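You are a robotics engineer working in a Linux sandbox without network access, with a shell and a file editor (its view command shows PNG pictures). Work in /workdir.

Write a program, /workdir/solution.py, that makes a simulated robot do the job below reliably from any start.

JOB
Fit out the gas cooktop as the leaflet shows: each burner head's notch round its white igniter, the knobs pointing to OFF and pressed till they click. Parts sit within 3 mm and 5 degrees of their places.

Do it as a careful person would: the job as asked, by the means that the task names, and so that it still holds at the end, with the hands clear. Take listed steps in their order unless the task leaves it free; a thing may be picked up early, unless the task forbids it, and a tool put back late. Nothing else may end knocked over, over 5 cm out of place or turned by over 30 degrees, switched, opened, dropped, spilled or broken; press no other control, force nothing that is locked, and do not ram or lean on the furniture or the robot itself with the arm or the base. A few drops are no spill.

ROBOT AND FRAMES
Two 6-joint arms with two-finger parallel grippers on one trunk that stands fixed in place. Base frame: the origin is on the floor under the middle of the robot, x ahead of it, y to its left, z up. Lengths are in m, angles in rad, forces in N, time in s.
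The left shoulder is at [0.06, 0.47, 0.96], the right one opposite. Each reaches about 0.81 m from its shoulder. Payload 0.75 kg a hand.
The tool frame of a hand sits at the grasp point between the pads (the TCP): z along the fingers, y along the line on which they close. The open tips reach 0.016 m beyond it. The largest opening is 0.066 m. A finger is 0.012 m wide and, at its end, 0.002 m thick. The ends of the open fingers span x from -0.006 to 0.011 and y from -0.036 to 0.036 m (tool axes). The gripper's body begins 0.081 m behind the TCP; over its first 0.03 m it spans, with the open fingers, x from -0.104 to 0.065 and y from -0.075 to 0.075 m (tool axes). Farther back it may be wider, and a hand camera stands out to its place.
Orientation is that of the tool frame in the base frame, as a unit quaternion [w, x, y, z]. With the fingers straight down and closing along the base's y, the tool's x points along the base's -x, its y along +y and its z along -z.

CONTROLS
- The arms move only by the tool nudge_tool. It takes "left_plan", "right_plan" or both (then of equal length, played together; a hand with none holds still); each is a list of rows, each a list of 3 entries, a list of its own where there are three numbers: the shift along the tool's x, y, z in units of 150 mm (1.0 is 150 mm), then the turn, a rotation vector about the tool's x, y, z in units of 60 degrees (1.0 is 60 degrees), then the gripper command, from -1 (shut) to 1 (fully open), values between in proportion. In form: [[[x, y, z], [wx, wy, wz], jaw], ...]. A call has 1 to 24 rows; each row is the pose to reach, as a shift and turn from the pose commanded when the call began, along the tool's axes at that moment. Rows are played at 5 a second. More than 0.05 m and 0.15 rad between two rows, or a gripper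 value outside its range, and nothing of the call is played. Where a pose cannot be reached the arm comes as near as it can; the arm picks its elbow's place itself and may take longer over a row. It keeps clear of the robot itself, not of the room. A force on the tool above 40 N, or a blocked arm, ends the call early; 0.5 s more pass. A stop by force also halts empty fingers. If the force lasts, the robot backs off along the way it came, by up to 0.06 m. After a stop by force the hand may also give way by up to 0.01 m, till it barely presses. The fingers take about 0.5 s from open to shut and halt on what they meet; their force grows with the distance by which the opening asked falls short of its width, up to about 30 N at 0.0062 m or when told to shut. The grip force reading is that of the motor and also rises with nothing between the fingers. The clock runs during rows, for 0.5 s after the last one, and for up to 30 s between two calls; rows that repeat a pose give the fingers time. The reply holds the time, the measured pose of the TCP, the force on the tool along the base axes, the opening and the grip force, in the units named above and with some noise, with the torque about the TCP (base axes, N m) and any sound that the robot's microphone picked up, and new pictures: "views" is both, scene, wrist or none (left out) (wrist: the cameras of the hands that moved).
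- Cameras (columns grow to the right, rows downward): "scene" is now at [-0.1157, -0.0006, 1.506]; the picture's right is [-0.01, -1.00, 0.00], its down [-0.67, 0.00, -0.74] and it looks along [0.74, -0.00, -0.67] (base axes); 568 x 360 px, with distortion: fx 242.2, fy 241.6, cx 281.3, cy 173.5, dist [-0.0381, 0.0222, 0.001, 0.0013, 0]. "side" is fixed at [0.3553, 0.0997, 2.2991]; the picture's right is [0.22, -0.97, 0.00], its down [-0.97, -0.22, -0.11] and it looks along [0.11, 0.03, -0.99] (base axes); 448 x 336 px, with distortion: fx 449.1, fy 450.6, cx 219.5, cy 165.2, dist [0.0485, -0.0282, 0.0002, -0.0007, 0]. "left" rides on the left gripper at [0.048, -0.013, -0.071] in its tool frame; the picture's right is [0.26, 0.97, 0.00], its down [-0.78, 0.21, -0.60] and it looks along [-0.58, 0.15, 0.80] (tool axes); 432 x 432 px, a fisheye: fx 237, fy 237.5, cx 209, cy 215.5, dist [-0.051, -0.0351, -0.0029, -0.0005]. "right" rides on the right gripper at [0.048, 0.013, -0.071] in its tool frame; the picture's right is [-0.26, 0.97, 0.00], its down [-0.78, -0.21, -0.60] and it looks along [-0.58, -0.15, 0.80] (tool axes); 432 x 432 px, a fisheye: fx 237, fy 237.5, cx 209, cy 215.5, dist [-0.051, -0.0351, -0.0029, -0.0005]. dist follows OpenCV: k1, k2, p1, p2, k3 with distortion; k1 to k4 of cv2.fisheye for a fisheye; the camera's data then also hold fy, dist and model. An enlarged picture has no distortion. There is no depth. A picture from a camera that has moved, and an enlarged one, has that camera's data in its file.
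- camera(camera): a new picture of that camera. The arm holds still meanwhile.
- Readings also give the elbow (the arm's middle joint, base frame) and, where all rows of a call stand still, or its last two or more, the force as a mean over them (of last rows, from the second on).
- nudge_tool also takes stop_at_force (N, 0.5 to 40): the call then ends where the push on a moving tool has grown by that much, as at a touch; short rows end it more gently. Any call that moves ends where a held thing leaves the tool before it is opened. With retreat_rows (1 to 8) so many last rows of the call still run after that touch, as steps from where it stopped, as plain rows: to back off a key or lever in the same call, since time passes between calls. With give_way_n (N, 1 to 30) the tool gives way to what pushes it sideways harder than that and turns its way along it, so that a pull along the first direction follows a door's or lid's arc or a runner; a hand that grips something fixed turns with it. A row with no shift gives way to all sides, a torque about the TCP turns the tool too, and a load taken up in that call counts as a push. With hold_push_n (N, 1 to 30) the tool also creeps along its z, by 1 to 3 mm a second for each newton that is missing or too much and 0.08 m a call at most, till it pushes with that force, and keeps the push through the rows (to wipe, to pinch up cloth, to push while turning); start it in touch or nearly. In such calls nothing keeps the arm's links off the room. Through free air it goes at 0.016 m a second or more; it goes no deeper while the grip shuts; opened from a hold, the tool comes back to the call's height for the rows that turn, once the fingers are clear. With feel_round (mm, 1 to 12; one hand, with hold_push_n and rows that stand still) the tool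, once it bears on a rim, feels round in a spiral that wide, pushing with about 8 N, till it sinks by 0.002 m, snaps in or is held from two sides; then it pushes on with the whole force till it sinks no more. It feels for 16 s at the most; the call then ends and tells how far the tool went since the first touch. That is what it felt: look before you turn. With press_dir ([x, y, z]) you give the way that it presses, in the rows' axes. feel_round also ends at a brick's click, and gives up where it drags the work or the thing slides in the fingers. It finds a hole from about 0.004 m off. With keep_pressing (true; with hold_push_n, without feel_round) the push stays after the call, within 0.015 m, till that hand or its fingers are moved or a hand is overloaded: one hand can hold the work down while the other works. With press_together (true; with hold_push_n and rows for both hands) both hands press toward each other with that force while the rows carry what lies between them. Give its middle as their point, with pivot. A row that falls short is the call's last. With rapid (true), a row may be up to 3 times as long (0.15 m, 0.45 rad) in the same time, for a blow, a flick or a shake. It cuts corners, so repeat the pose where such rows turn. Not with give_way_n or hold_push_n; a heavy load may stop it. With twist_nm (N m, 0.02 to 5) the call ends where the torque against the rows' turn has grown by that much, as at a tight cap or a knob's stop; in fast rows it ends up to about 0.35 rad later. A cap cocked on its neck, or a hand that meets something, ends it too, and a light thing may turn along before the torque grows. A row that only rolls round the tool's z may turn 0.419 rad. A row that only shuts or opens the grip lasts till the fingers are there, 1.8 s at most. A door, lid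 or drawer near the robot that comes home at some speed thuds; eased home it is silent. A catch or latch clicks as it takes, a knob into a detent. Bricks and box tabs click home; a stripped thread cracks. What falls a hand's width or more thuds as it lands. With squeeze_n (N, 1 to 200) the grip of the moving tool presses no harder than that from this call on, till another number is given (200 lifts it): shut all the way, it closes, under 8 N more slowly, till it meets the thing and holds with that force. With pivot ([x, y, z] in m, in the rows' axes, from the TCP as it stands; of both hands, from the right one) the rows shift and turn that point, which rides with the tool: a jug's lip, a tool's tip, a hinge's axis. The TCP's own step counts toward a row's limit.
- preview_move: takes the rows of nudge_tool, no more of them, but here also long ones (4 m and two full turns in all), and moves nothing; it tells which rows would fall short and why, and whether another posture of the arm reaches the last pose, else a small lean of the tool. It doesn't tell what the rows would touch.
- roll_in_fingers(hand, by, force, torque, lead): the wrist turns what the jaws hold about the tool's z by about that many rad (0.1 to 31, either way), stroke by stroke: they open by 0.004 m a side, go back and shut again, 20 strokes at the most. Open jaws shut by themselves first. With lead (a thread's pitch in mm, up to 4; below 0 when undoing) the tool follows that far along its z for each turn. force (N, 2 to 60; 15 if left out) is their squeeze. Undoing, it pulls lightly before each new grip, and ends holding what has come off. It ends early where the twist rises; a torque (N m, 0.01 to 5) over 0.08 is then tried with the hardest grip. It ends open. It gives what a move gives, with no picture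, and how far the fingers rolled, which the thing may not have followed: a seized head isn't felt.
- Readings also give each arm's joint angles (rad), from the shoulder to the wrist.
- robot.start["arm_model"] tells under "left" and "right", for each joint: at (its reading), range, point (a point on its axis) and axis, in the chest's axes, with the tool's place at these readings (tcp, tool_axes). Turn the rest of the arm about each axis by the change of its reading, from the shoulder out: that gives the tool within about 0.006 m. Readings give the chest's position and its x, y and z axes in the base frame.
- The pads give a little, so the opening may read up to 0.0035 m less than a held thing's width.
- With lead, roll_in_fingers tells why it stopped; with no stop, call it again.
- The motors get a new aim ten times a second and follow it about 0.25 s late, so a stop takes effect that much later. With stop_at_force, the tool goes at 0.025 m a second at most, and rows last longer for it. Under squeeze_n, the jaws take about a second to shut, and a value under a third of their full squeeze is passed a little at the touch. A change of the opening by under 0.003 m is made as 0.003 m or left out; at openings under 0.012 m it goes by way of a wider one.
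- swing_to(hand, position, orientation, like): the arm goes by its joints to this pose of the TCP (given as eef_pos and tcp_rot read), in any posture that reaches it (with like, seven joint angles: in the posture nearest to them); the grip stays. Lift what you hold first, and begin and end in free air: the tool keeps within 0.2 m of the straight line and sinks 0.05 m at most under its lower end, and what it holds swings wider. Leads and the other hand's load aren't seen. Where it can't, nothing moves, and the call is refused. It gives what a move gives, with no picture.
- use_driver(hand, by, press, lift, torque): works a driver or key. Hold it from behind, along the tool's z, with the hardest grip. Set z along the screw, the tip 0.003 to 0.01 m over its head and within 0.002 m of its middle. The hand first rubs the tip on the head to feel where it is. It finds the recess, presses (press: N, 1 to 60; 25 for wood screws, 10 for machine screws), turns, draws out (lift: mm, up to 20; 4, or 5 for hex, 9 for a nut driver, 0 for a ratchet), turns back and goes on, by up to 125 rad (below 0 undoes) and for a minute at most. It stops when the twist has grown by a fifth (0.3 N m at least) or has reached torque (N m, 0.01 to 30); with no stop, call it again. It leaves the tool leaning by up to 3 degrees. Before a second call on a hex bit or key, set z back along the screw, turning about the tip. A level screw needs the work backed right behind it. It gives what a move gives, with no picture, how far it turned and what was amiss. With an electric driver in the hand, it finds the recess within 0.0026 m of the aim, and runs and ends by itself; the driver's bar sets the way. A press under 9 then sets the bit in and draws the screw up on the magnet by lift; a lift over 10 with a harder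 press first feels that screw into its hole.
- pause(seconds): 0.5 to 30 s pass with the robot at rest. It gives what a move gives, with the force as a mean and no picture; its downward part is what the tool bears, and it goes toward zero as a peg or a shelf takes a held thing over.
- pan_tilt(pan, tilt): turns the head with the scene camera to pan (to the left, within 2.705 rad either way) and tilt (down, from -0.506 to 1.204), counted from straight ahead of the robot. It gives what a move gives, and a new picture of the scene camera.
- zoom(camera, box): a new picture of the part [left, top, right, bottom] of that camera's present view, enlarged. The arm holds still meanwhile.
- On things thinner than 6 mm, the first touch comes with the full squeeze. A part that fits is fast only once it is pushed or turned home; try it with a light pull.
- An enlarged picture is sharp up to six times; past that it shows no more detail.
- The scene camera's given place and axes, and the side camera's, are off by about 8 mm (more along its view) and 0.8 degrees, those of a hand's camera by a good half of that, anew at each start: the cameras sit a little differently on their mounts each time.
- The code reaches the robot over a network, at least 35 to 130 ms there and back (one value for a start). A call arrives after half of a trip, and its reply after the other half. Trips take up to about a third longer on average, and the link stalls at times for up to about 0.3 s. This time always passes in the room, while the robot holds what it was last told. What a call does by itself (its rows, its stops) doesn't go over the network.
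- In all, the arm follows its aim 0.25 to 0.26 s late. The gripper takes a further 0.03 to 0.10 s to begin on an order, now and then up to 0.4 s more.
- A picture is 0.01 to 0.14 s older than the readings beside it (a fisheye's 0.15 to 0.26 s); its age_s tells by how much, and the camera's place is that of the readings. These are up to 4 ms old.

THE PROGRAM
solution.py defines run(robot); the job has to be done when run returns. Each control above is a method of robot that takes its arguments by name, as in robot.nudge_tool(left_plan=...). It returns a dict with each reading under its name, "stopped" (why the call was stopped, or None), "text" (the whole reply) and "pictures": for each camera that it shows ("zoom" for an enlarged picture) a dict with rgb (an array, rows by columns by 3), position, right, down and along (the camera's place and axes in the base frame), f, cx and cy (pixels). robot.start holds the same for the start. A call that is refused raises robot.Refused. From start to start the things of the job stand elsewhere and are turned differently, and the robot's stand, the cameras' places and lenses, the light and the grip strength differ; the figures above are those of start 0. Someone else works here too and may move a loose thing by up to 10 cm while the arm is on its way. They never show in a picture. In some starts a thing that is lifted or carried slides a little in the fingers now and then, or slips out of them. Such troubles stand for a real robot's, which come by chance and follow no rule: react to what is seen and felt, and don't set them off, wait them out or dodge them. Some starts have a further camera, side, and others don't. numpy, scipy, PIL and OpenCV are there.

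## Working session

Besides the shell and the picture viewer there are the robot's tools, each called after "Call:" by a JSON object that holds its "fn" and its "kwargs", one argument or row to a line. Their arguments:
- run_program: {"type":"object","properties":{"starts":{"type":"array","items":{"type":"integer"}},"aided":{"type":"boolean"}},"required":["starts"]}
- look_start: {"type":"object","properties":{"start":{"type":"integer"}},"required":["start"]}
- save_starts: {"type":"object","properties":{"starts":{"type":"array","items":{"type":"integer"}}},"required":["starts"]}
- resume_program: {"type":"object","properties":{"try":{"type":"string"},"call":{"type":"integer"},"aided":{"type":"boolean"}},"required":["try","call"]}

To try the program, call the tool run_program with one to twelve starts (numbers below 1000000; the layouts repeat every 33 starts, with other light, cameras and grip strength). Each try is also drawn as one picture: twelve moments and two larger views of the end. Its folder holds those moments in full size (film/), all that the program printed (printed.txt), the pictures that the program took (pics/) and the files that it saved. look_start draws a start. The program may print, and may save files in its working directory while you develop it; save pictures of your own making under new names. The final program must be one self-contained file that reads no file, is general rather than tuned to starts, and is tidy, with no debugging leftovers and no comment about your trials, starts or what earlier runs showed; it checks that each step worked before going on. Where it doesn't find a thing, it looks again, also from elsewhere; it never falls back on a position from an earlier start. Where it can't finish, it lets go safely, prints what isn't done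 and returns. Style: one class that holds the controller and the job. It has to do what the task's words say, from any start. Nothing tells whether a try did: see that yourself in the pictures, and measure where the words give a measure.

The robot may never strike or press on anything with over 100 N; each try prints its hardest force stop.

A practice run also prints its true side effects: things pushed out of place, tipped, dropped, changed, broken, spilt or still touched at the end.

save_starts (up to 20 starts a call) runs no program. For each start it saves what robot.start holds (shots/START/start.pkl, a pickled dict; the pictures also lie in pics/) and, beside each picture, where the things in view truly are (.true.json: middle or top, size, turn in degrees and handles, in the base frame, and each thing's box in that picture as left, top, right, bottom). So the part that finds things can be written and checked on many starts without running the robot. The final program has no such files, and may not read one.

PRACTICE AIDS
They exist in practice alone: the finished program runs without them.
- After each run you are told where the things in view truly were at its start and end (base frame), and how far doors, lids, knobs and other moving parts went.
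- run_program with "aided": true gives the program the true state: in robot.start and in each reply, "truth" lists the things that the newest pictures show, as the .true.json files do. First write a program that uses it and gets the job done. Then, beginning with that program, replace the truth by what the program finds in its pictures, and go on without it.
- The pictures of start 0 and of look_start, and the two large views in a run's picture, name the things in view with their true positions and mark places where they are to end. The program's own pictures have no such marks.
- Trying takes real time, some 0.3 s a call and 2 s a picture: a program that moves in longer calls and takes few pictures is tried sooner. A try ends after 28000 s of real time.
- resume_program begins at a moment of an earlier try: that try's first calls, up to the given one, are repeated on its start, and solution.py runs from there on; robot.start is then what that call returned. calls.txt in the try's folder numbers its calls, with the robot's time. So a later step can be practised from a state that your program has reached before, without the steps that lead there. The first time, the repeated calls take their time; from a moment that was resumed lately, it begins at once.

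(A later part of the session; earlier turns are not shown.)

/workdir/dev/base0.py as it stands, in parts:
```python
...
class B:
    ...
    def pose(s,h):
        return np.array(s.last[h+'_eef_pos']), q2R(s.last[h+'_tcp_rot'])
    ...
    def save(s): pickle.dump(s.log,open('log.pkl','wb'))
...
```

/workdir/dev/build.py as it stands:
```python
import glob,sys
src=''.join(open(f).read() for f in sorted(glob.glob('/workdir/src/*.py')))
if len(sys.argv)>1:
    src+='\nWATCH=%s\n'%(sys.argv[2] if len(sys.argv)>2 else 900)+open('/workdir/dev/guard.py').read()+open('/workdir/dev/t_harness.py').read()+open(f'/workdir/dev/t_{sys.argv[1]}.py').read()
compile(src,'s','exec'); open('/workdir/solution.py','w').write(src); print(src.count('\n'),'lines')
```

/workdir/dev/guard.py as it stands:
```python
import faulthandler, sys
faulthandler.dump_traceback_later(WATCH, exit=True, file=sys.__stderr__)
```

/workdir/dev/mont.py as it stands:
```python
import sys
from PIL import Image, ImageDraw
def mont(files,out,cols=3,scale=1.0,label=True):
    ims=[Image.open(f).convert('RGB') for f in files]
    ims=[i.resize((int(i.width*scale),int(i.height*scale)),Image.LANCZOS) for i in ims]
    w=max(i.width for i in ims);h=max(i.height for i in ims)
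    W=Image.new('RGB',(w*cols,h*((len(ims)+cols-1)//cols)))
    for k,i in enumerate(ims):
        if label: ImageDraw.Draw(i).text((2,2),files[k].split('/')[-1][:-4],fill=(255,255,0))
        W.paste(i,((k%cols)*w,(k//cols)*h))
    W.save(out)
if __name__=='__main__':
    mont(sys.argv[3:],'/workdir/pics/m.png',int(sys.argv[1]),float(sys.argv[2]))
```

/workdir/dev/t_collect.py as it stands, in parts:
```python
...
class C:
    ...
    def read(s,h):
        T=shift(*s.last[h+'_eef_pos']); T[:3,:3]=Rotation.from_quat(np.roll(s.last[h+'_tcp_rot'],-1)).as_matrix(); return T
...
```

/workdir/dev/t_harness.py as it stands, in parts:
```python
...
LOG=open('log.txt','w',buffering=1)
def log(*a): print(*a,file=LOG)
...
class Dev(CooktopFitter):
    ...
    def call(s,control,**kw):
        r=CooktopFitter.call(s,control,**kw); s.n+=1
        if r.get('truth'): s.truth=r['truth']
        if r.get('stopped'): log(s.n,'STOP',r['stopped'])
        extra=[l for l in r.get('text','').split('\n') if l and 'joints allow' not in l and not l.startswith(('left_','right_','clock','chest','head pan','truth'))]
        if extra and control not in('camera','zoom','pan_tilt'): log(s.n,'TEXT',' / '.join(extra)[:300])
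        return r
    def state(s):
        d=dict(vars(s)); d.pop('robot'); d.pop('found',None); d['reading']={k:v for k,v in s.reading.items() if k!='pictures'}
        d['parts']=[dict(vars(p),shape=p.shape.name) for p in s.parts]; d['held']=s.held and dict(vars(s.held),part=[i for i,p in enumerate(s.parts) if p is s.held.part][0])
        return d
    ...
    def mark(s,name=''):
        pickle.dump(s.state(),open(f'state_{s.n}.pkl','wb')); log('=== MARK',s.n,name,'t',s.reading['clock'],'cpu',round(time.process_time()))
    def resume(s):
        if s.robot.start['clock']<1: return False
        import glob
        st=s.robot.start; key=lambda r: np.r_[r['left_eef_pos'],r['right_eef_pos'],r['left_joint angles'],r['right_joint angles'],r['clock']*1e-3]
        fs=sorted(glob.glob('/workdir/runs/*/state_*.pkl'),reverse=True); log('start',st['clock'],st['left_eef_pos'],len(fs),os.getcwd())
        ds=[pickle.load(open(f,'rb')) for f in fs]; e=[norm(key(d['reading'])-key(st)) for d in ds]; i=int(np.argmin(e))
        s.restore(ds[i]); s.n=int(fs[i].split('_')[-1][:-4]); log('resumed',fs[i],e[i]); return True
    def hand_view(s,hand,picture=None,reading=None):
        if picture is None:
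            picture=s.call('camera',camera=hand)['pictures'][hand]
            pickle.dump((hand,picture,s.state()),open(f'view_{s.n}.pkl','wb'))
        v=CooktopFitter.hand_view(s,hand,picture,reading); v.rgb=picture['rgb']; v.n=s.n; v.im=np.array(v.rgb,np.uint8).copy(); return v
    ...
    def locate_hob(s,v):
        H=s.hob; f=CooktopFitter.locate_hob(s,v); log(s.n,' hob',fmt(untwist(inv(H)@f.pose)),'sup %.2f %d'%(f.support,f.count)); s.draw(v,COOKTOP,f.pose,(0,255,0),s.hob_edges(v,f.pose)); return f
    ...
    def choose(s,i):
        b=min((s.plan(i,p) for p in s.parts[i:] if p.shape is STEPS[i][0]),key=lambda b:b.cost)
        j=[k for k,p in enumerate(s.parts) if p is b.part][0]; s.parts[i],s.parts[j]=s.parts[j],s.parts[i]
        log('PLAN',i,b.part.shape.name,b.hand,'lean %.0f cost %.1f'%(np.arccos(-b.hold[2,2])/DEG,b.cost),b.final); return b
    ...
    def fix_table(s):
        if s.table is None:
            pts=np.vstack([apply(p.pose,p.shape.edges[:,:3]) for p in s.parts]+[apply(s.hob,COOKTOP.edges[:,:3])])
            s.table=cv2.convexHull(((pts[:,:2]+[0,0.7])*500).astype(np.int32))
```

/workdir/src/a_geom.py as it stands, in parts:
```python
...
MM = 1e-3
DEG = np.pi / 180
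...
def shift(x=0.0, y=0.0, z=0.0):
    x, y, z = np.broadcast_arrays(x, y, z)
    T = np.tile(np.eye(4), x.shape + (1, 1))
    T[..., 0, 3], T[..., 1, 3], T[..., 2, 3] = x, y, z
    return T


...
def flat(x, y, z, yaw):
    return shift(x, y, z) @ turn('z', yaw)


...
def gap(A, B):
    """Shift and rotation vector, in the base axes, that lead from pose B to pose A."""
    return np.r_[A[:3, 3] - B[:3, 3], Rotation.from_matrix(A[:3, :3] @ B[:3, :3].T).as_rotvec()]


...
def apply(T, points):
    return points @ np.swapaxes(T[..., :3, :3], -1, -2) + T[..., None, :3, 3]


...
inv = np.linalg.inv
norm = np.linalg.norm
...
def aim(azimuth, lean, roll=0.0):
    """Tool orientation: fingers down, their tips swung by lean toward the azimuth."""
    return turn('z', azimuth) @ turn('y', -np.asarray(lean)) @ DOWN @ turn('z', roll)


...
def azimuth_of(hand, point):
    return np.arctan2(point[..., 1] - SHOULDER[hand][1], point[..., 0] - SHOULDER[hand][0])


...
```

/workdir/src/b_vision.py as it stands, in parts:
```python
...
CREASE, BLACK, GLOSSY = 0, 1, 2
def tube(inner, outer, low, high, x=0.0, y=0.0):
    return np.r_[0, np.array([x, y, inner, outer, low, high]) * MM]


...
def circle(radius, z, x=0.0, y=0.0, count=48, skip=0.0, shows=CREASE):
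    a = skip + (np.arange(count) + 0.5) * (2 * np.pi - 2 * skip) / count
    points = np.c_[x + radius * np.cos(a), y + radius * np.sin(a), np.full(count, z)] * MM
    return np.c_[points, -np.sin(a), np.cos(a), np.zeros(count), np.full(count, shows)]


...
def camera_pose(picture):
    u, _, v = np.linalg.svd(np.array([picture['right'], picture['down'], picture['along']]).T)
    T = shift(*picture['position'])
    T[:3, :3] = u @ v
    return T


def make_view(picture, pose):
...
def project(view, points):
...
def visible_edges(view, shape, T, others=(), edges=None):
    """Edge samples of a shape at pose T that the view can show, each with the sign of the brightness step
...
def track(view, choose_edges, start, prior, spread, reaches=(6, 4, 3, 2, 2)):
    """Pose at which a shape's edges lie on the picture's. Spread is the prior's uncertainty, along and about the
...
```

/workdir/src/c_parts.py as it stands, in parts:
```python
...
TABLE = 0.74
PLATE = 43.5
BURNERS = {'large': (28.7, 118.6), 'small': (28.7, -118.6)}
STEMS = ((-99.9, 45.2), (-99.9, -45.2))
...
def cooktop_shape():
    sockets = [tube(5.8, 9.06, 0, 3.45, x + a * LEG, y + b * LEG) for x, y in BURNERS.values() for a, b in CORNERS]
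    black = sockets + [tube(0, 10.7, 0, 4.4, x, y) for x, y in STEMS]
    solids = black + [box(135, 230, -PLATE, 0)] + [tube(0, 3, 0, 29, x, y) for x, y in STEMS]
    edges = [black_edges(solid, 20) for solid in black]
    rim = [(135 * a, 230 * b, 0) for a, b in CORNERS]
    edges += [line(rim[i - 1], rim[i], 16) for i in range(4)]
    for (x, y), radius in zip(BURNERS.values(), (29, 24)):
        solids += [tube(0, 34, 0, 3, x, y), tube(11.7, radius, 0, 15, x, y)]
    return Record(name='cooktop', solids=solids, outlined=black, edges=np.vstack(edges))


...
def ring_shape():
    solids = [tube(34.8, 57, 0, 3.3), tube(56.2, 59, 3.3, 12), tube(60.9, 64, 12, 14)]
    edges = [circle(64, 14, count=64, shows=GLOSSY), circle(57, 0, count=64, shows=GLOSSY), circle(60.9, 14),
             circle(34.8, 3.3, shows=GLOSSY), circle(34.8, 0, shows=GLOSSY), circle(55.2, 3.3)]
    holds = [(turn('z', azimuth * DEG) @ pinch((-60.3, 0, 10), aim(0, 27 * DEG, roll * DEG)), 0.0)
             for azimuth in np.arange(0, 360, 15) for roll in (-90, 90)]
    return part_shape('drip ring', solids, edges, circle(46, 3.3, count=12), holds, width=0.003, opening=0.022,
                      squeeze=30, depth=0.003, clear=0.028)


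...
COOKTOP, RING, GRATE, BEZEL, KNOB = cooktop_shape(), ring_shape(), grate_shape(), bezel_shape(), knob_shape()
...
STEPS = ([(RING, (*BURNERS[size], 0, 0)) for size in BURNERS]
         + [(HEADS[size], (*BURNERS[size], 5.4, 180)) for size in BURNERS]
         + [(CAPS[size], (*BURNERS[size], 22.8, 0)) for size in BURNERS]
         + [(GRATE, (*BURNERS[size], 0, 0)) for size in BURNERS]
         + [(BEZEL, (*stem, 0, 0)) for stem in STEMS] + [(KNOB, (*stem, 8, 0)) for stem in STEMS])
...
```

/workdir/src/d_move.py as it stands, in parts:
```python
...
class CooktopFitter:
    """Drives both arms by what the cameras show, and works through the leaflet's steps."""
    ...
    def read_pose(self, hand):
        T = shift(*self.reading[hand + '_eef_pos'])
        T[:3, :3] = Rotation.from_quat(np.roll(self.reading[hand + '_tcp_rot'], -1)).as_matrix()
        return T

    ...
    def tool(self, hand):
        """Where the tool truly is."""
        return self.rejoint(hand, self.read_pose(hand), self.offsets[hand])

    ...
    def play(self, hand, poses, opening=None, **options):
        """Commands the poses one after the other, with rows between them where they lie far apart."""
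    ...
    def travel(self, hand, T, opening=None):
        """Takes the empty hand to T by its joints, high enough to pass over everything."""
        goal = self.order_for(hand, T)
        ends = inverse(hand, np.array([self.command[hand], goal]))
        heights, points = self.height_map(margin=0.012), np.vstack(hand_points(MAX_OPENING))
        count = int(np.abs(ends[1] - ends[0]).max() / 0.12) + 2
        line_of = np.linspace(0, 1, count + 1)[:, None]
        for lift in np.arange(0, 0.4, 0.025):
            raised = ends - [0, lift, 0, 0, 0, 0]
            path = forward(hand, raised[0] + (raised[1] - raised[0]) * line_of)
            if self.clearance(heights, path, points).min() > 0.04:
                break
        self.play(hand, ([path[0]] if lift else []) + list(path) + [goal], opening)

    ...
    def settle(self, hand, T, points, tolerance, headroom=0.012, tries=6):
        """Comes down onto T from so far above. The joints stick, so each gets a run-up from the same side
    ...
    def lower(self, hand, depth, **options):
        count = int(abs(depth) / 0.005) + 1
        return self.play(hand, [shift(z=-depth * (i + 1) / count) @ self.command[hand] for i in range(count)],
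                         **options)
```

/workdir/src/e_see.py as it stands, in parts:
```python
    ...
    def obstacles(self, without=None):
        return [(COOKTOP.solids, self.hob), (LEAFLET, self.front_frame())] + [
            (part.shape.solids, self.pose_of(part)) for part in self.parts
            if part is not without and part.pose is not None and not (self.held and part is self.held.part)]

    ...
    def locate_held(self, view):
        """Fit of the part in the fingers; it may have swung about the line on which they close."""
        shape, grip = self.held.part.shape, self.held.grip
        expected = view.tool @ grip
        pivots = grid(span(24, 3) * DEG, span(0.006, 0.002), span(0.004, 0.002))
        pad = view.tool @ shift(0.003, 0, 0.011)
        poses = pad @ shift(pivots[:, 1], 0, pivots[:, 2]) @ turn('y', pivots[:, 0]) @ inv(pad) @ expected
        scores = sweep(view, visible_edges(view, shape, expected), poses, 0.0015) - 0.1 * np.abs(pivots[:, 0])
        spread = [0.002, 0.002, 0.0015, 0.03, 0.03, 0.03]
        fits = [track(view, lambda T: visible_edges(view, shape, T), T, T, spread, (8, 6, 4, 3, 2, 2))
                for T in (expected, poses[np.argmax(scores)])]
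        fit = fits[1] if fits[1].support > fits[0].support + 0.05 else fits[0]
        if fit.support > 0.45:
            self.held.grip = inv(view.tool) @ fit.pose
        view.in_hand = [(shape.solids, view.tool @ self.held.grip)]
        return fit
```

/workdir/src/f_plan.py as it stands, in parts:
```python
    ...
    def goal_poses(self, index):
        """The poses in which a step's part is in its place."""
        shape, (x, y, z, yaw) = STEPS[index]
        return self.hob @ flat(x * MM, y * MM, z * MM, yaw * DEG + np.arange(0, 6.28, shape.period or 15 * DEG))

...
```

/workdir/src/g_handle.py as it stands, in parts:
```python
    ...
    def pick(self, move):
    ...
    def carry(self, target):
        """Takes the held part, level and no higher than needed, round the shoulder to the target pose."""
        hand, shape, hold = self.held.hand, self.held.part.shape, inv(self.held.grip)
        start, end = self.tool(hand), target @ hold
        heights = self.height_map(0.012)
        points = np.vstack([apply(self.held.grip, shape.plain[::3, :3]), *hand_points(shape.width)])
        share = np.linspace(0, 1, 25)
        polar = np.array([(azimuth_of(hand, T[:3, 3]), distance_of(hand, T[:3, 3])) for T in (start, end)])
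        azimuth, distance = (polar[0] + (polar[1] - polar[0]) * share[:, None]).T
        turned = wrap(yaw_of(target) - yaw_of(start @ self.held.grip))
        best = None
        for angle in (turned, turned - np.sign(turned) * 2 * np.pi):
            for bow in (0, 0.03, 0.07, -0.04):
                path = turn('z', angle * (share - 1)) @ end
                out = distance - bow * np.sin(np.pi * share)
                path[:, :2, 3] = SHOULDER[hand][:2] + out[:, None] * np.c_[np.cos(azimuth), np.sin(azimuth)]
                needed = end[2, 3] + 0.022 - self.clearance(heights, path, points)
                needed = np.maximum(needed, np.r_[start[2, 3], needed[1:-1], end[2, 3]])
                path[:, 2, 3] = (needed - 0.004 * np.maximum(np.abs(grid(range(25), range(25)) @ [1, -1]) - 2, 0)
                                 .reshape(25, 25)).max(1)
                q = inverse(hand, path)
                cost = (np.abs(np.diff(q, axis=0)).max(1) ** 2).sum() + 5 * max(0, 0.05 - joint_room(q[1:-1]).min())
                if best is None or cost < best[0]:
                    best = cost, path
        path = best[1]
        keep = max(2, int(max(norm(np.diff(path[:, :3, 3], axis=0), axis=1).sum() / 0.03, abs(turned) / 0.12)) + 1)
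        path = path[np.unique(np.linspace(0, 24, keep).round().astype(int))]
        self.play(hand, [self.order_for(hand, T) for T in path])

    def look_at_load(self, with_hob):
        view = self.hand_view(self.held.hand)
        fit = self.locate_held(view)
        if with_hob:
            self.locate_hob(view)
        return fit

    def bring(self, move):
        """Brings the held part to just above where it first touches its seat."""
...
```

Call:
{"fn": "resume_program", "kwargs": {
  "try": "012_start0",
  "call": 31,
  "aided": true
}}

```text
start 0: the program ran to its end; ended at 93 s after 17 calls; force stops 0; side effects: hob pan large is still touched; picture: runs/015_start0/film.png
truly, at the start (base frame, m): gas cooktop middle [0.57, 0.16, 0.777], turned -90.0 degrees; drip ring middle [0.449, 0.623, 0.747], turned -31.0 degrees; large burner head middle [0.376, -0.051, 0.752], turned 12.0 degrees; large burner cap middle [0.372, 0.239, 0.747], turned -180.0 degrees; burner grate middle [0.647, 0.569, 0.765], turned -84.0 degrees; knob bezel middle [0.368, 0.464, 0.744], turned -73.0 degrees; drip ring middle [0.436, -0.292, 0.747], turned 1.0 degrees; small burner head middle [0.372, 0.353, 0.752], turned 156.0 degrees; small burner cap middle [0.372, 0.059, 0.747], turned -93.0 degrees; burner grate middle [0.66, -0.257, 0.765], turned 43.0 degrees; knob bezel middle [0.462, -0.168, 0.744], turned -98.0 degrees; control knob middle [0.46, 0.458, 0.752], turned -98.0 degrees; control knob middle [0.366, 0.156, 0.752], turned 108.0 degrees
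truly, at the end (base frame, m): gas cooktop middle [0.57, 0.16, 0.777], turned -90.0 degrees; drip ring middle [0.697, 0.276, 0.843], turned -106.0 degrees; large burner head middle [0.376, -0.051, 0.752], turned 12.0 degrees; large burner cap middle [0.372, 0.239, 0.747], turned -180.0 degrees; burner grate middle [0.647, 0.569, 0.765], turned -84.0 degrees; knob bezel middle [0.368, 0.464, 0.744], turned -73.0 degrees; drip ring middle [0.436, -0.292, 0.747], turned 1.0 degrees; small burner head middle [0.372, 0.353, 0.752], turned 156.0 degrees; small burner cap middle [0.372, 0.059, 0.747], turned -93.0 degrees; burner grate middle [0.66, -0.257, 0.765], turned 43.0 degrees; knob bezel middle [0.462, -0.168, 0.744], turned -98.0 degrees; control knob middle [0.46, 0.458, 0.752], turned -98.0 degrees; control knob middle [0.366, 0.156, 0.752], turned 108.0 degrees; leaflet middle [0.839, 0.211, 0.873], turned -87.0 degrees
```

```bash
cd /workdir && cat runs/015*/log.txt; python3 dev/mont.py 2 1.0 runs/015_start0/z*.png
```

```text
start 72.6 [0.2968, 0.5996, 1.0482] 10 /workdir/runs/015_start0
resumed /workdir/runs/012_start0/state_31.pkl 0.0003162277660168558
PLAN 0 drip ring left lean 27 cost 1.6 True
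33  part drip ring [-0.5 -0.6 -0.7 | -0.1 0.0 0.0] sup 0.85 115
34    miss [-2.2  0.7  0.5] F [1.5, 0.5, 3.8]
35    miss [-2.1  1.2 -0.1] F [0.3, 0.8, 3.6]
36    miss [0.7 0.4 1.1] F [2.2, -0.1, 3.4]
37  part drip ring [-0.7 -0.2 -0.4 | 0.0 -0.0 -0.0] sup 0.82 107
38    miss [-0.7  0.2  0.5] F [-1.9, 1.2, 4.2]
z1 [('drip ring', [0.445, 0.622, 0.779], 2), ('drip ring', [0.436, -0.292, 0.747], 0)] [444.5 620.4 770.5]
43  hob [-2.9 -3.6 -0.3 | -0.0 0.0 -0.6] sup 0.67 70
90.4 [0.0 0.0 0.0 | 0.0 0.0 0.0]
44  hob [-0.5 0.4 -0.5 | -0.1 0.2 0.1] sup 0.66 71
90.4 [0.0 0.0 0.0 | 0.0 0.0 0.0]
45  hob [-0.5 0.4 -0.5 | -0.1 0.2 0.1] sup 0.65 71
90.4 [0.0 0.0 0.0 | 0.0 0.0 0.0]
z2 [('drip ring', [0.598, 0.28, 0.837], 2), ('drip ring', [0.436, -0.292, 0.747], 0)] [597.6 279.6 827.5]
z3 [('drip ring', [0.697, 0.276, 0.843], 1), ('drip ring', [0.436, -0.292, 0.747], 0)] [697.3 275.6 833.6]
```

View /workdir/pics/m.png

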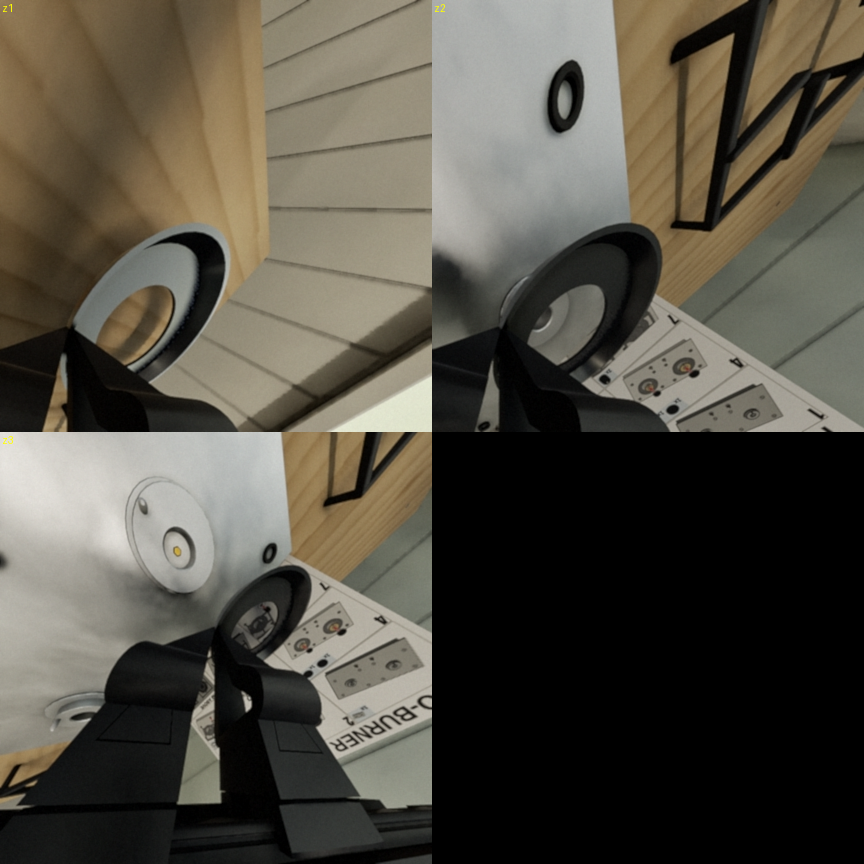

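```bash
cd /workdir && cat > dev/off.py <<'E'
import sys,glob,json,time,pickle,os,PIL.Image as I
src=''.join(open(f).read() for f in sorted(glob.glob('/workdir/src/*.py')))
exec(src)
np.set_printoptions(precision=2, suppress=True, linewidth=200)
SHAPES={s.name:s for s,_ in STEPS}
def fmt(v): return '[%s | %s]'%(' '.join('%.1f'%x for x in v[:3]*1e3),' '.join('%.1f'%x for x in v[3:]/DEG))
def mk(d):
    c=CooktopFitter.__new__(CooktopFitter); vars(c).update(d); c.parts=[Record(**dict(p,shape=SHAPES[p['shape']])) for p in d['parts']]
    c.held=d['held'] and Record(**dict(d['held'],part=c.parts[d['held']['part']])); return c
def loadview(path):
    hand,pic,d=pickle.load(open(path,'rb')); c=mk(d); v=c.hand_view(hand,pic); v.rgb=np.array(pic['rgb'],np.uint8); v.hand=hand; v.truth=d['reading'].get('truth'); return c,v
def show(ims,cols,name='m'):
    h=max(i.shape[0] for i in ims); w=max(i.shape[1] for i in ims); W=np.zeros((h*((len(ims)+cols-1)//cols),w*cols,3),np.uint8)
    for k,i in enumerate(ims): W[k//cols*h:k//cols*h+i.shape[0],k%cols*w:k%cols*w+i.shape[1]]=i if i.ndim==3 else i[...,None]
    I.fromarray(W).save(f'/workdir/pics/{name}.png')
def crop(v,centre,half,k,layers=(),gamma=0.7):
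    x0,y0=int(centre[0]-half),int(centre[1]-half)
    im=cv2.warpAffine(v.rgb,np.array([[k,0,-x0*k],[0,k,-y0*k]],float),(int(2*half*k),)*2,flags=cv2.INTER_CUBIC)
    im=(255*(im/255.)**gamma).astype(np.uint8)
    for P,col in layers:
        for u in (project(v,P)-[x0,y0])*k: cv2.circle(im,(int(u[0]*16),int(u[1]*16)),14,col,-1,cv2.LINE_AA,4)
    return im
E
cat > dev/r1.py <<'E'
exec(open('/workdir/dev/off.py').read())
ims=[]
for path in ['runs/014_start0/view_36.pkl','runs/014_start0/view_40.pkl','runs/014_start0/view_45.pkl','runs/014_start0/view_54.pkl']:
    c,v=loadview(path); T=v.tool@c.held.grip if c.held else c.parts[0].pose
    if '54' in path: T=c.goal_poses(0)[0]
    E=np.vstack([circle(64,14,count=64),circle(60.9,14),circle(34.8,3.3)])
    f=track(v,lambda T: visible_edges(v,RING,T,edges=E),T,T,[.005]*3+[.05]*3); print(fmt(gap(f.pose,T)),f.support,f.pose[:3,3]*1e3,[(t['centre'],t['tilt']) for t in v.truth if 'ring' in t['name']]); T=f.pose
    ims.append(crop(v,project(v,T[:3,3]),105,3,[(apply(T,e[:,:3]),col) for e,col in ((E,(255,0,255)),(circle(57,0),(0,255,0)),(circle(34.8,0),(0,255,255)),(circle(55.2,3.3),(255,255,0)))]))
show(ims,2)
E
python3 dev/r1.py
```

```text
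[-0.6 -0.8 -1.5 | -0.3 0.3 0.0] 0.8287874921966227 [447.9  620.64 740.3 ] [([0.449, 0.623, 0.747], 0), ([0.436, -0.292, 0.747], 0)]
[0.4 -1.7 2.7 | 1.3 0.6 -0.0] 0.8345772518552126 [443.77 619.64 758.53] [([0.444, 0.622, 0.764], 2), ([0.436, -0.292, 0.747], 0)]
[-0.4 -0.3 -0.1 | 0.2 0.4 -0.0] 0.7888011199396052 [599.64 273.85 818.85] [([0.6, 0.274, 0.826], 0), ([0.436, -0.292, 0.747], 0)]
[-0.8 -1.3 2.8 | 2.1 -0.1 -0.0] 0.3806272291532443 [599.52 277.43 787.93] [([0.602, 0.278, 0.796], 3), ([0.436, -0.292, 0.747], 0)]
```

View /workdir/pics/m.png

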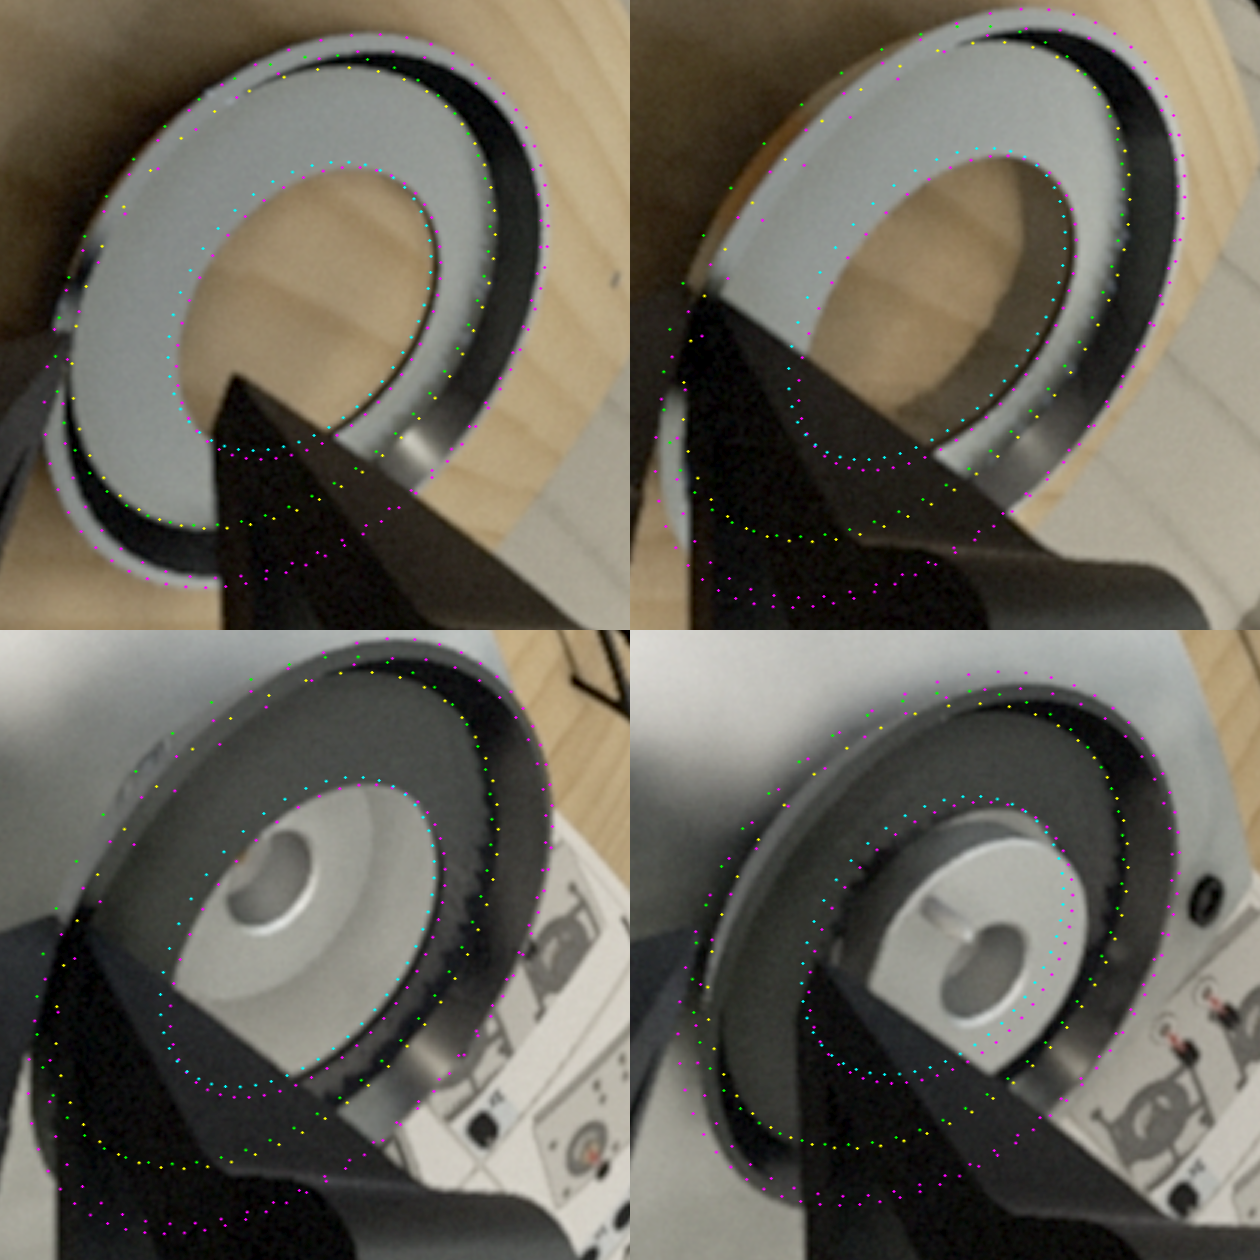

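```bash
cd /workdir && python3 - <<'E'
p='/workdir/src/d_move.py'; s=open(p).read()
s=s.replace("+ list(path) + [goal], opening)","+ list(path) + [goal] * 3, opening)")
open(p,'w').write(s)
p='/workdir/src/g_handle.py'; s=open(p).read()
s=s.replace("for T in path])","for T in [*path, path[-1], path[-1]]])")
open(p,'w').write(s)
p='/workdir/dev/t_harness.py'; s=open(p).read()
s+='''
    def zoomat(s,h,point,half,name):
        v=CooktopFitter.hand_view(s,h); u=project(v,point); box=[int(u[0]-half),int(u[1]-half),int(u[0]+half),int(u[1]+half)]
        r=s.call('zoom',camera=h,box=box); p=r['pictures']['zoom']; cv2.imwrite(name+'.png',np.array(p['rgb'])[...,::-1])
        base=camera_pose(s.call('camera',camera=h)['pictures'][h]); pose=v.pose@inv(base)@camera_pose(p)
        pickle.dump((p,pose,s.state()),open(name+'.pkl','wb'))
'''
open(p,'w').write(s)
E
cat > dev/t_a.py <<'E'
def run(robot):
    s=Dev(robot); s.resume(); s.fix_table(); h='left'
    try:
        for k,(pt,back,z,lean,half) in enumerate([((28.7,118.6,8),0.03,0.05,55,60),((28.7,118.6,8),-0.03,0.045,0,75),((-99.9,45.2,14),0.03,0.035,55,45),((-99.9,45.2,14),-0.035,0.045,0,45),((28.7,-118.6,8),0.04,0.04,50,55),((28.7,118.6,8),0.02,0.045,30,70)]):
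            P=apply(s.hob,np.array([pt])*MM)[0]; az=azimuth_of(h,P)
            T=flat(*P[:2],P[2]+z,az)@shift(-back)@aim(0,lean*DEG)
            s.travel(h,T); s.locate_hob(s.hand_view(h)); s.zoomat(h,P,half,'z%d'%k)
    except Exception: traceback.print_exc(file=LOG); print('EXC')
E
python3 dev/build.py a 400
```

```text
1149 lines
```

Call:
{"fn": "resume_program", "kwargs": {
  "try": "012_start0",
  "call": 31,
  "aided": true
}}

```text
start 0: the program ran to its end; ended at 117 s after 34 calls; force stops 0; side effects: none; picture: runs/016_start0/film.png
truly, at the start (base frame, m): gas cooktop middle [0.57, 0.16, 0.777], turned -90.0 degrees; drip ring middle [0.449, 0.623, 0.747], turned -31.0 degrees; large burner head middle [0.376, -0.051, 0.752], turned 12.0 degrees; large burner cap middle [0.372, 0.239, 0.747], turned -180.0 degrees; burner grate middle [0.647, 0.569, 0.765], turned -84.0 degrees; knob bezel middle [0.368, 0.464, 0.744], turned -73.0 degrees; drip ring middle [0.436, -0.292, 0.747], turned 1.0 degrees; small burner head middle [0.372, 0.353, 0.752], turned 156.0 degrees; small burner cap middle [0.372, 0.059, 0.747], turned -93.0 degrees; burner grate middle [0.66, -0.257, 0.765], turned 43.0 degrees; knob bezel middle [0.462, -0.168, 0.744], turned -98.0 degrees; control knob middle [0.46, 0.458, 0.752], turned -98.0 degrees; control knob middle [0.366, 0.156, 0.752], turned 108.0 degrees
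truly, at the end (base frame, m): gas cooktop middle [0.57, 0.16, 0.777], turned -90.0 degrees; drip ring middle [0.449, 0.623, 0.747], turned -31.0 degrees; large burner head middle [0.376, -0.051, 0.752], turned 12.0 degrees; large burner cap middle [0.372, 0.239, 0.747], turned -180.0 degrees; burner grate middle [0.647, 0.569, 0.765], turned -84.0 degrees; knob bezel middle [0.368, 0.464, 0.744], turned -73.0 degrees; drip ring middle [0.436, -0.292, 0.747], turned 1.0 degrees; small burner head middle [0.372, 0.353, 0.752], turned 156.0 degrees; small burner cap middle [0.372, 0.059, 0.747], turned -93.0 degrees; burner grate middle [0.66, -0.257, 0.765], turned 43.0 degrees; knob bezel middle [0.462, -0.168, 0.744], turned -98.0 degrees; control knob middle [0.46, 0.458, 0.752], turned -98.0 degrees; control knob middle [0.366, 0.156, 0.752], turned 108.0 degrees; leaflet middle [0.839, 0.211, 0.873], turned -87.0 degrees
```

```bash
cd /workdir && cat runs/016*/log.txt; python3 dev/mont.py 3 1.0 runs/016_start0/z*.png
```

```text
start 72.6 [0.2968, 0.5996, 1.0482] 10 /workdir/runs/016_start0
resumed /workdir/runs/012_start0/state_31.pkl 0.0003162277660168558
34  hob [1.4 1.9 -0.6 | 0.5 -0.1 0.7] sup 0.89 100
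40  hob [-1.5 -2.9 0.7 | -0.0 0.1 -0.2] sup 0.90 37
46  hob [1.4 3.6 0.1 | 0.7 -0.1 -0.0] sup 0.88 181
52  hob [-1.3 -2.5 -0.1 | 0.1 -0.1 -0.4] sup 0.95 227
57  hob [1.6 2.5 1.3 | 0.4 -0.0 0.4] sup 0.80 86
62  hob [-1.1 -1.8 0.7 | -0.0 -0.1 -0.4] sup 0.84 34
```

View /workdir/pics/m.png

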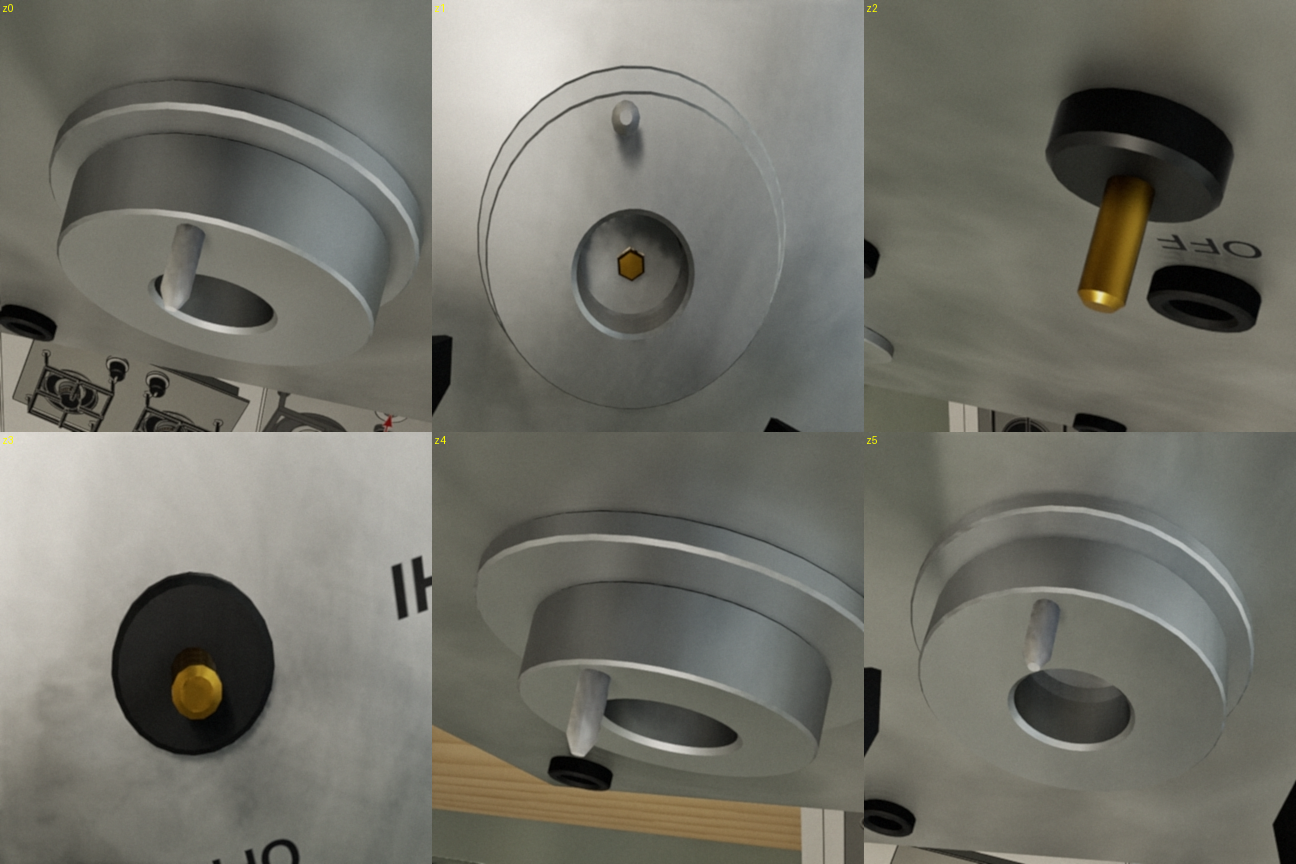

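```bash
cd /workdir && cat > dev/r2.py <<'E'
exec(open('/workdir/dev/off.py').read())
V=[]
for k in range(6):
    p,pose,d=pickle.load(open(f'runs/016_start0/z{k}.pkl','rb')); v=make_view(p,pose); v.rgb=np.array(p['rgb'],np.uint8); v.hob=d['hob']; V.append(v)
# hand-picked edge points (pixels in each tile) for named circles
pts={0:{'base_top':[(180,103),(100,117),(60,146),(300,121),(380,165),(416,210)],'base_bot':[(180,79),(110,88),(300,100),(365,133)],'body_bot':[(180,132),(100,143),(280,150),(345,185)],'body_top':[(58,250),(130,208),(200,214),(300,245),(374,320),(300,364),(150,335),(80,295)],'bore':[(148,288),(277,320),(250,333),(200,322)]},
1:{'base_top':[(200,66),(100,108),(46,235),(300,115),(352,240)],'body_top':[(200,92),(100,135),(53,250),(100,360),(200,408),(300,360),(347,245)],'bore':[(200,208),(140,273),(200,339),(262,272)]},
5:{'base_top':[(210,73),(100,105),(47,175),(330,115),(388,215)],'base_bot':[(210,60)],'body_bot':[(210,104),(130,118),(300,133)],'body_top':[(55,235),(100,180),(200,155),(300,188),(362,265),(200,352)],'bore':[(144,270),(205,236),(270,285),(215,319)]},
4:{'base_top':[(45,150),(100,108),(170,102),(300,122),(420,180)],'base_bot':[(170,78),(100,87),(300,96),(400,138)],'body_bot':[(190,149),(130,157),(300,166),(370,200)],'body_top':[(87,250),(180,224),(300,247),(386,318),(330,344)],'bore':[(310,308),(260,323),(200,266)]},
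2:{'collar_bot':[(245,88),(200,102),(300,97),(350,125)],'collar_top':[(183,158),(240,132),(310,150),(358,195),(320,222)],'stem_sh':[(214,293),(258,303),(235,288)],'stem_top':[(235,312)],'stem_bot':[(270,177),(290,190)]},
3:{'collar_bot':[(192,141),(112,232),(274,230)],'collar_top':[(192,322),(113,240),(273,240)],'stem_sh':[(172,262),(222,260),(197,287)],'stem_top':[(182,260),(212,260),(197,245),(197,275)]}}
dims={'base_top':(34,5),'base_bot':(34,0),'body_bot':(29,5),'body_top':(29,16),'bore':(12,16),'s_body_bot':(24,5),'s_body_top':(24,16),'collar_bot':(10.7,0),'collar_top':(10.7,4.4),'stem_sh':(3,27),'stem_top':(2,29),'stem_bot':(3,5)}
names=['Rb','hb','Rl','hl','Rs','bore','Rc','hc','Rst','hsh','Rt','ht','hct']
x0=np.array([34,5,29,16,24,12,10.7,4.4,3,27,2,29,5.5])
def circ(k,n,x):
    Rb,hb,Rl,hl,Rs,bore,Rc,hc,Rst,hsh,Rt,ht,hct=x[:13]; R=Rs if k==4 else Rl
    r,z={'base_top':(Rb,hb),'base_bot':(Rb,0),'body_bot':(R,hb),'body_top':(R,hl),'bore':(bore,hl),'collar_bot':(Rc,0),'collar_top':(Rc,hc),'stem_sh':(Rst,hsh),'stem_top':(Rt,ht),'stem_bot':(Rst,hct)}[n]
    c=STEMS[0] if k in(2,3) else BURNERS['small' if k==4 else 'large']
    return project(V[k],apply(V[k].hob@shift(*x[13+3*k:16+3*k]*MM),circle(r,z,*c,count=2000)[:,:3]))
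def res(x):
    r=[norm(circ(k,n,x)-p,axis=1).min() for k in pts for n in pts[k] for p in pts[k][n]]
    return np.r_[r,x[13:]/1.0]
f=least_squares(res,np.r_[x0,np.zeros(18)],loss='soft_l1',diff_step=None,x_scale=1,jac='3-point')
print(dict(zip(names,f.x.round(2)))); print(f.x[13:].reshape(6,3),np.abs(f.fun).mean())
E
python3 dev/r2.py
```

```text
Still running in the background as job /tmp/bash_jobs.1000/9ed3c5346e3b (pid 2927).
```

```bash
cd /workdir && kill -- -$(cat /tmp/bash_jobs.1000/9ed3c5346e3b/pid); python3 - <<'E'
s=open('dev/r2.py').read()
a=s.index("def res(x)")
s=s[:a].replace("count=2000","count=180")+'''
def dist(C,P):
    P=np.array(P,float); i=np.argmin(norm(C[None]-P[:,None],axis=2),1); t=C[(i+1)%len(C)]-C[i-1]; t/=norm(t,axis=1,keepdims=True); d=P-C[i]; return d[:,0]*t[:,1]-d[:,1]*t[:,0]
def res(x): return np.r_[np.concatenate([dist(circ(k,n,x),pts[k][n]) for k in pts for n in pts[k]]),x[13:]/1.0]
f=least_squares(res,np.r_[x0,np.zeros(18)],loss='soft_l1',max_nfev=40)
print({n:round(float(v),2) for n,v in zip(names,f.x)}); print(f.x[13:].reshape(6,3),np.abs(f.fun).mean())
'''
open('dev/r2.py','w').write(s)
E
timeout 100 python3 dev/r2.py
```

```text
{'Rb': 34.34, 'hb': 3.52, 'Rl': 29.73, 'hl': 15.47, 'Rs': 24.42, 'bore': 12.55, 'Rc': 10.86, 'hc': 4.99, 'Rst': 3.03, 'hsh': 19.67, 'Rt': 1.75, 'ht': 21.13, 'hct': 6.09}
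[[-0.38  0.89  0.53]
 [ 0.43  1.21 -0.91]
 [ 0.13  0.59  0.08]
 [ 0.21  0.15 -0.08]
 [ 0.2   0.51  0.14]
 [ 0.31  0.29  0.1 ]] 1.642608850979731
```

```bash
cd /workdir
python3 - <<'E'
p='/workdir/src/c_parts.py'; s=open(p).read()
s=s.replace("PLATE = 43.5","PLATE = 45")
s=s.replace("[tube(0, 3, 0, 29, x, y) for x, y in STEMS]","[tube(0, 3, 0, 21.5, x, y) for x, y in STEMS]")
s=s.replace("solids += [tube(0, 34, 0, 3, x, y), tube(11.7, radius, 0, 15, x, y)]","solids += [tube(0, 34, 0, 4, x, y), tube(11.7, radius, 0, 15.5, x, y), tube(0, 2, 0, 28.5, x + 4.5 - radius, y)]")
s=s.replace("""    solids = [tube(34.8, 57, 0, 3.3), tube(56.2, 59, 3.3, 12), tube(60.9, 64, 12, 14)]
    edges = [circle(64, 14, count=64, shows=GLOSSY), circle(57, 0, count=64, shows=GLOSSY), circle(60.9, 14),
             circle(34.8, 3.3, shows=GLOSSY), circle(34.8, 0, shows=GLOSSY), circle(55.2, 3.3)]
""","""    solids = [tube(34.8, 53, 1.3, 3.3), tube(52, 55, 3.3, 5), tube(55, 58, 5, 9), tube(58, 61, 9, 12.5),
              tube(60.9, 64, 12.5, 14)]
    edges = [circle(64, 14, count=64, shows=GLOSSY), circle(64, 12.5, count=64, shows=GLOSSY), circle(60.9, 14),
             circle(34.8, 3.3, shows=GLOSSY), circle(34.8, 1.3, shows=GLOSSY)]
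""")
s=s.replace("squeeze=30, depth=0.003, clear=0.028","squeeze=30, depth=0.005, clear=0.028")
open(p,'w').write(s)
p='/workdir/src/e_see.py'; s=open(p).read()
s=s.replace("""        fits = [track(view, lambda T: visible_edges(view, shape, T), T, T, spread, (8, 6, 4, 3, 2, 2))""","""        others = [(solids, T) for solids, T in self.obstacles() if norm(T[:2, 3] - expected[:2, 3]) < 0.2]
        fits = [track(view, lambda T: visible_edges(view, shape, T, others), T, T, spread, (8, 6, 4, 3, 2, 2))""")
open(p,'w').write(s)
p='/workdir/src/g_handle.py'; s=open(p).read()
s+='''
    def stir(self, hand, depth, radius, turns=3):
        """Presses down by so much and circles, ever wider and then ever tighter, till the part has found its seat."""
        share = np.linspace(0, 1, 8 * turns)
        out = radius * np.minimum(1, np.minimum(2.5 * share, 4 * (1 - share)))
        angle = 2 * np.pi * turns * share
        self.lower(hand, depth)
        return self.play(hand, list(shift(out * np.cos(angle), out * np.sin(angle), 0) @ self.command[hand]))
'''
open(p,'w').write(s)
p='/workdir/dev/t_harness.py'; s=open(p).read()
s+='''
    def tru(s,name,T):
        ts=[t for t in s.truth if name in t['name']]
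        if not ts: return None
        t=min(ts,key=lambda t:norm(np.array(t['centre'])-T[:3,3])); return t['centre'],t['tilt'],t['yaw']
    def trial(s,m,goal,off,how):
        hand,shape=m.hand,m.part.shape
        s.settle(hand,shift(off[0]*MM,off[1]*MM,shape.depth+0.003)@s.hob@goal@inv(s.held.grip),apply(s.held.grip,shape.pegs),0.0008,shape.clear-shape.depth+0.01)
        a=gap(s.tool(hand)@s.held.grip,s.hob@goal)
        try: how(hand)
        except Setback as e: log('setback',e)
        b=gap(s.tool(hand)@s.held.grip,s.hob@goal); F=s.reading[hand+'_wrist_force']
        s.look_at_load(True); c=gap(s.tool(hand)@s.held.grip,s.hob@goal)
        log('TRIAL',fmt(a),'->',fmt(b),'vis',fmt(c),'F',F,s.tru(shape.name,s.hob@goal))
        s.lower(hand,-(shape.depth+0.012)); s.play(hand,[s.command[hand]]); s.look_at_load(False)
    def feel(s,hand,r=4,f=5):
        s.play(hand,[s.command[hand]]*2,hold_push_n=f,feel_round=r,press_dir=(-s.command[hand][2,:3]).tolist()); s.command[hand]=s.read_pose(hand)
'''
open(p,'w').write(s)
E
cat > dev/t_a.py <<'E'
def run(robot):
    s=Dev(robot); s.resume(); s.fix_table()
    try:
        m=s.choose(0); s.pick(m); goal=s.bring(m); s.mark('brought')
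        for off in [(2,0),(0,2),(-2,0),(0,-2)]: s.trial(m,goal,off,lambda h: s.stir(h,0.009,0.004))
        for off in [(2,0),(0,2),(-2,0),(0,-2)]: s.trial(m,goal,off,s.feel)
    except Exception: traceback.print_exc(file=LOG); print('EXC')
E
python3 dev/build.py a 500
```

```text
1175 lines
```

Call:
{"fn": "resume_program", "kwargs": {
  "try": "012_start0",
  "call": 31,
  "aided": true
}}

```text
start 0: the program ran to its end; ended at 308 s after 99 calls; force stops 0; side effects: hob pan large is still touched; picture: runs/017_start0/film.png
truly, at the start (base frame, m): gas cooktop middle [0.57, 0.16, 0.777], turned -90.0 degrees; drip ring middle [0.449, 0.623, 0.747], turned -31.0 degrees; large burner head middle [0.376, -0.051, 0.752], turned 12.0 degrees; large burner cap middle [0.372, 0.239, 0.747], turned -180.0 degrees; burner grate middle [0.647, 0.569, 0.765], turned -84.0 degrees; knob bezel middle [0.368, 0.464, 0.744], turned -73.0 degrees; drip ring middle [0.436, -0.292, 0.747], turned 1.0 degrees; small burner head middle [0.372, 0.353, 0.752], turned 156.0 degrees; small burner cap middle [0.372, 0.059, 0.747], turned -93.0 degrees; burner grate middle [0.66, -0.257, 0.765], turned 43.0 degrees; knob bezel middle [0.462, -0.168, 0.744], turned -98.0 degrees; control knob middle [0.46, 0.458, 0.752], turned -98.0 degrees; control knob middle [0.366, 0.156, 0.752], turned 108.0 degrees
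truly, at the end (base frame, m): gas cooktop middle [0.57, 0.16, 0.777], turned -90.0 degrees; drip ring middle [0.597, 0.284, 0.798], turned -103.0 degrees; large burner head middle [0.376, -0.051, 0.752], turned 12.0 degrees; large burner cap middle [0.372, 0.239, 0.747], turned -180.0 degrees; burner grate middle [0.647, 0.569, 0.765], turned -84.0 degrees; knob bezel middle [0.368, 0.464, 0.744], turned -73.0 degrees; drip ring middle [0.436, -0.292, 0.747], turned 1.0 degrees; small burner head middle [0.372, 0.353, 0.752], turned 156.0 degrees; small burner cap middle [0.372, 0.059, 0.747], turned -93.0 degrees; burner grate middle [0.66, -0.257, 0.765], turned 43.0 degrees; knob bezel middle [0.462, -0.168, 0.744], turned -98.0 degrees; control knob middle [0.46, 0.458, 0.752], turned -98.0 degrees; control knob middle [0.366, 0.156, 0.752], turned 108.0 degrees; leaflet middle [0.839, 0.211, 0.873], turned -87.0 degrees
```

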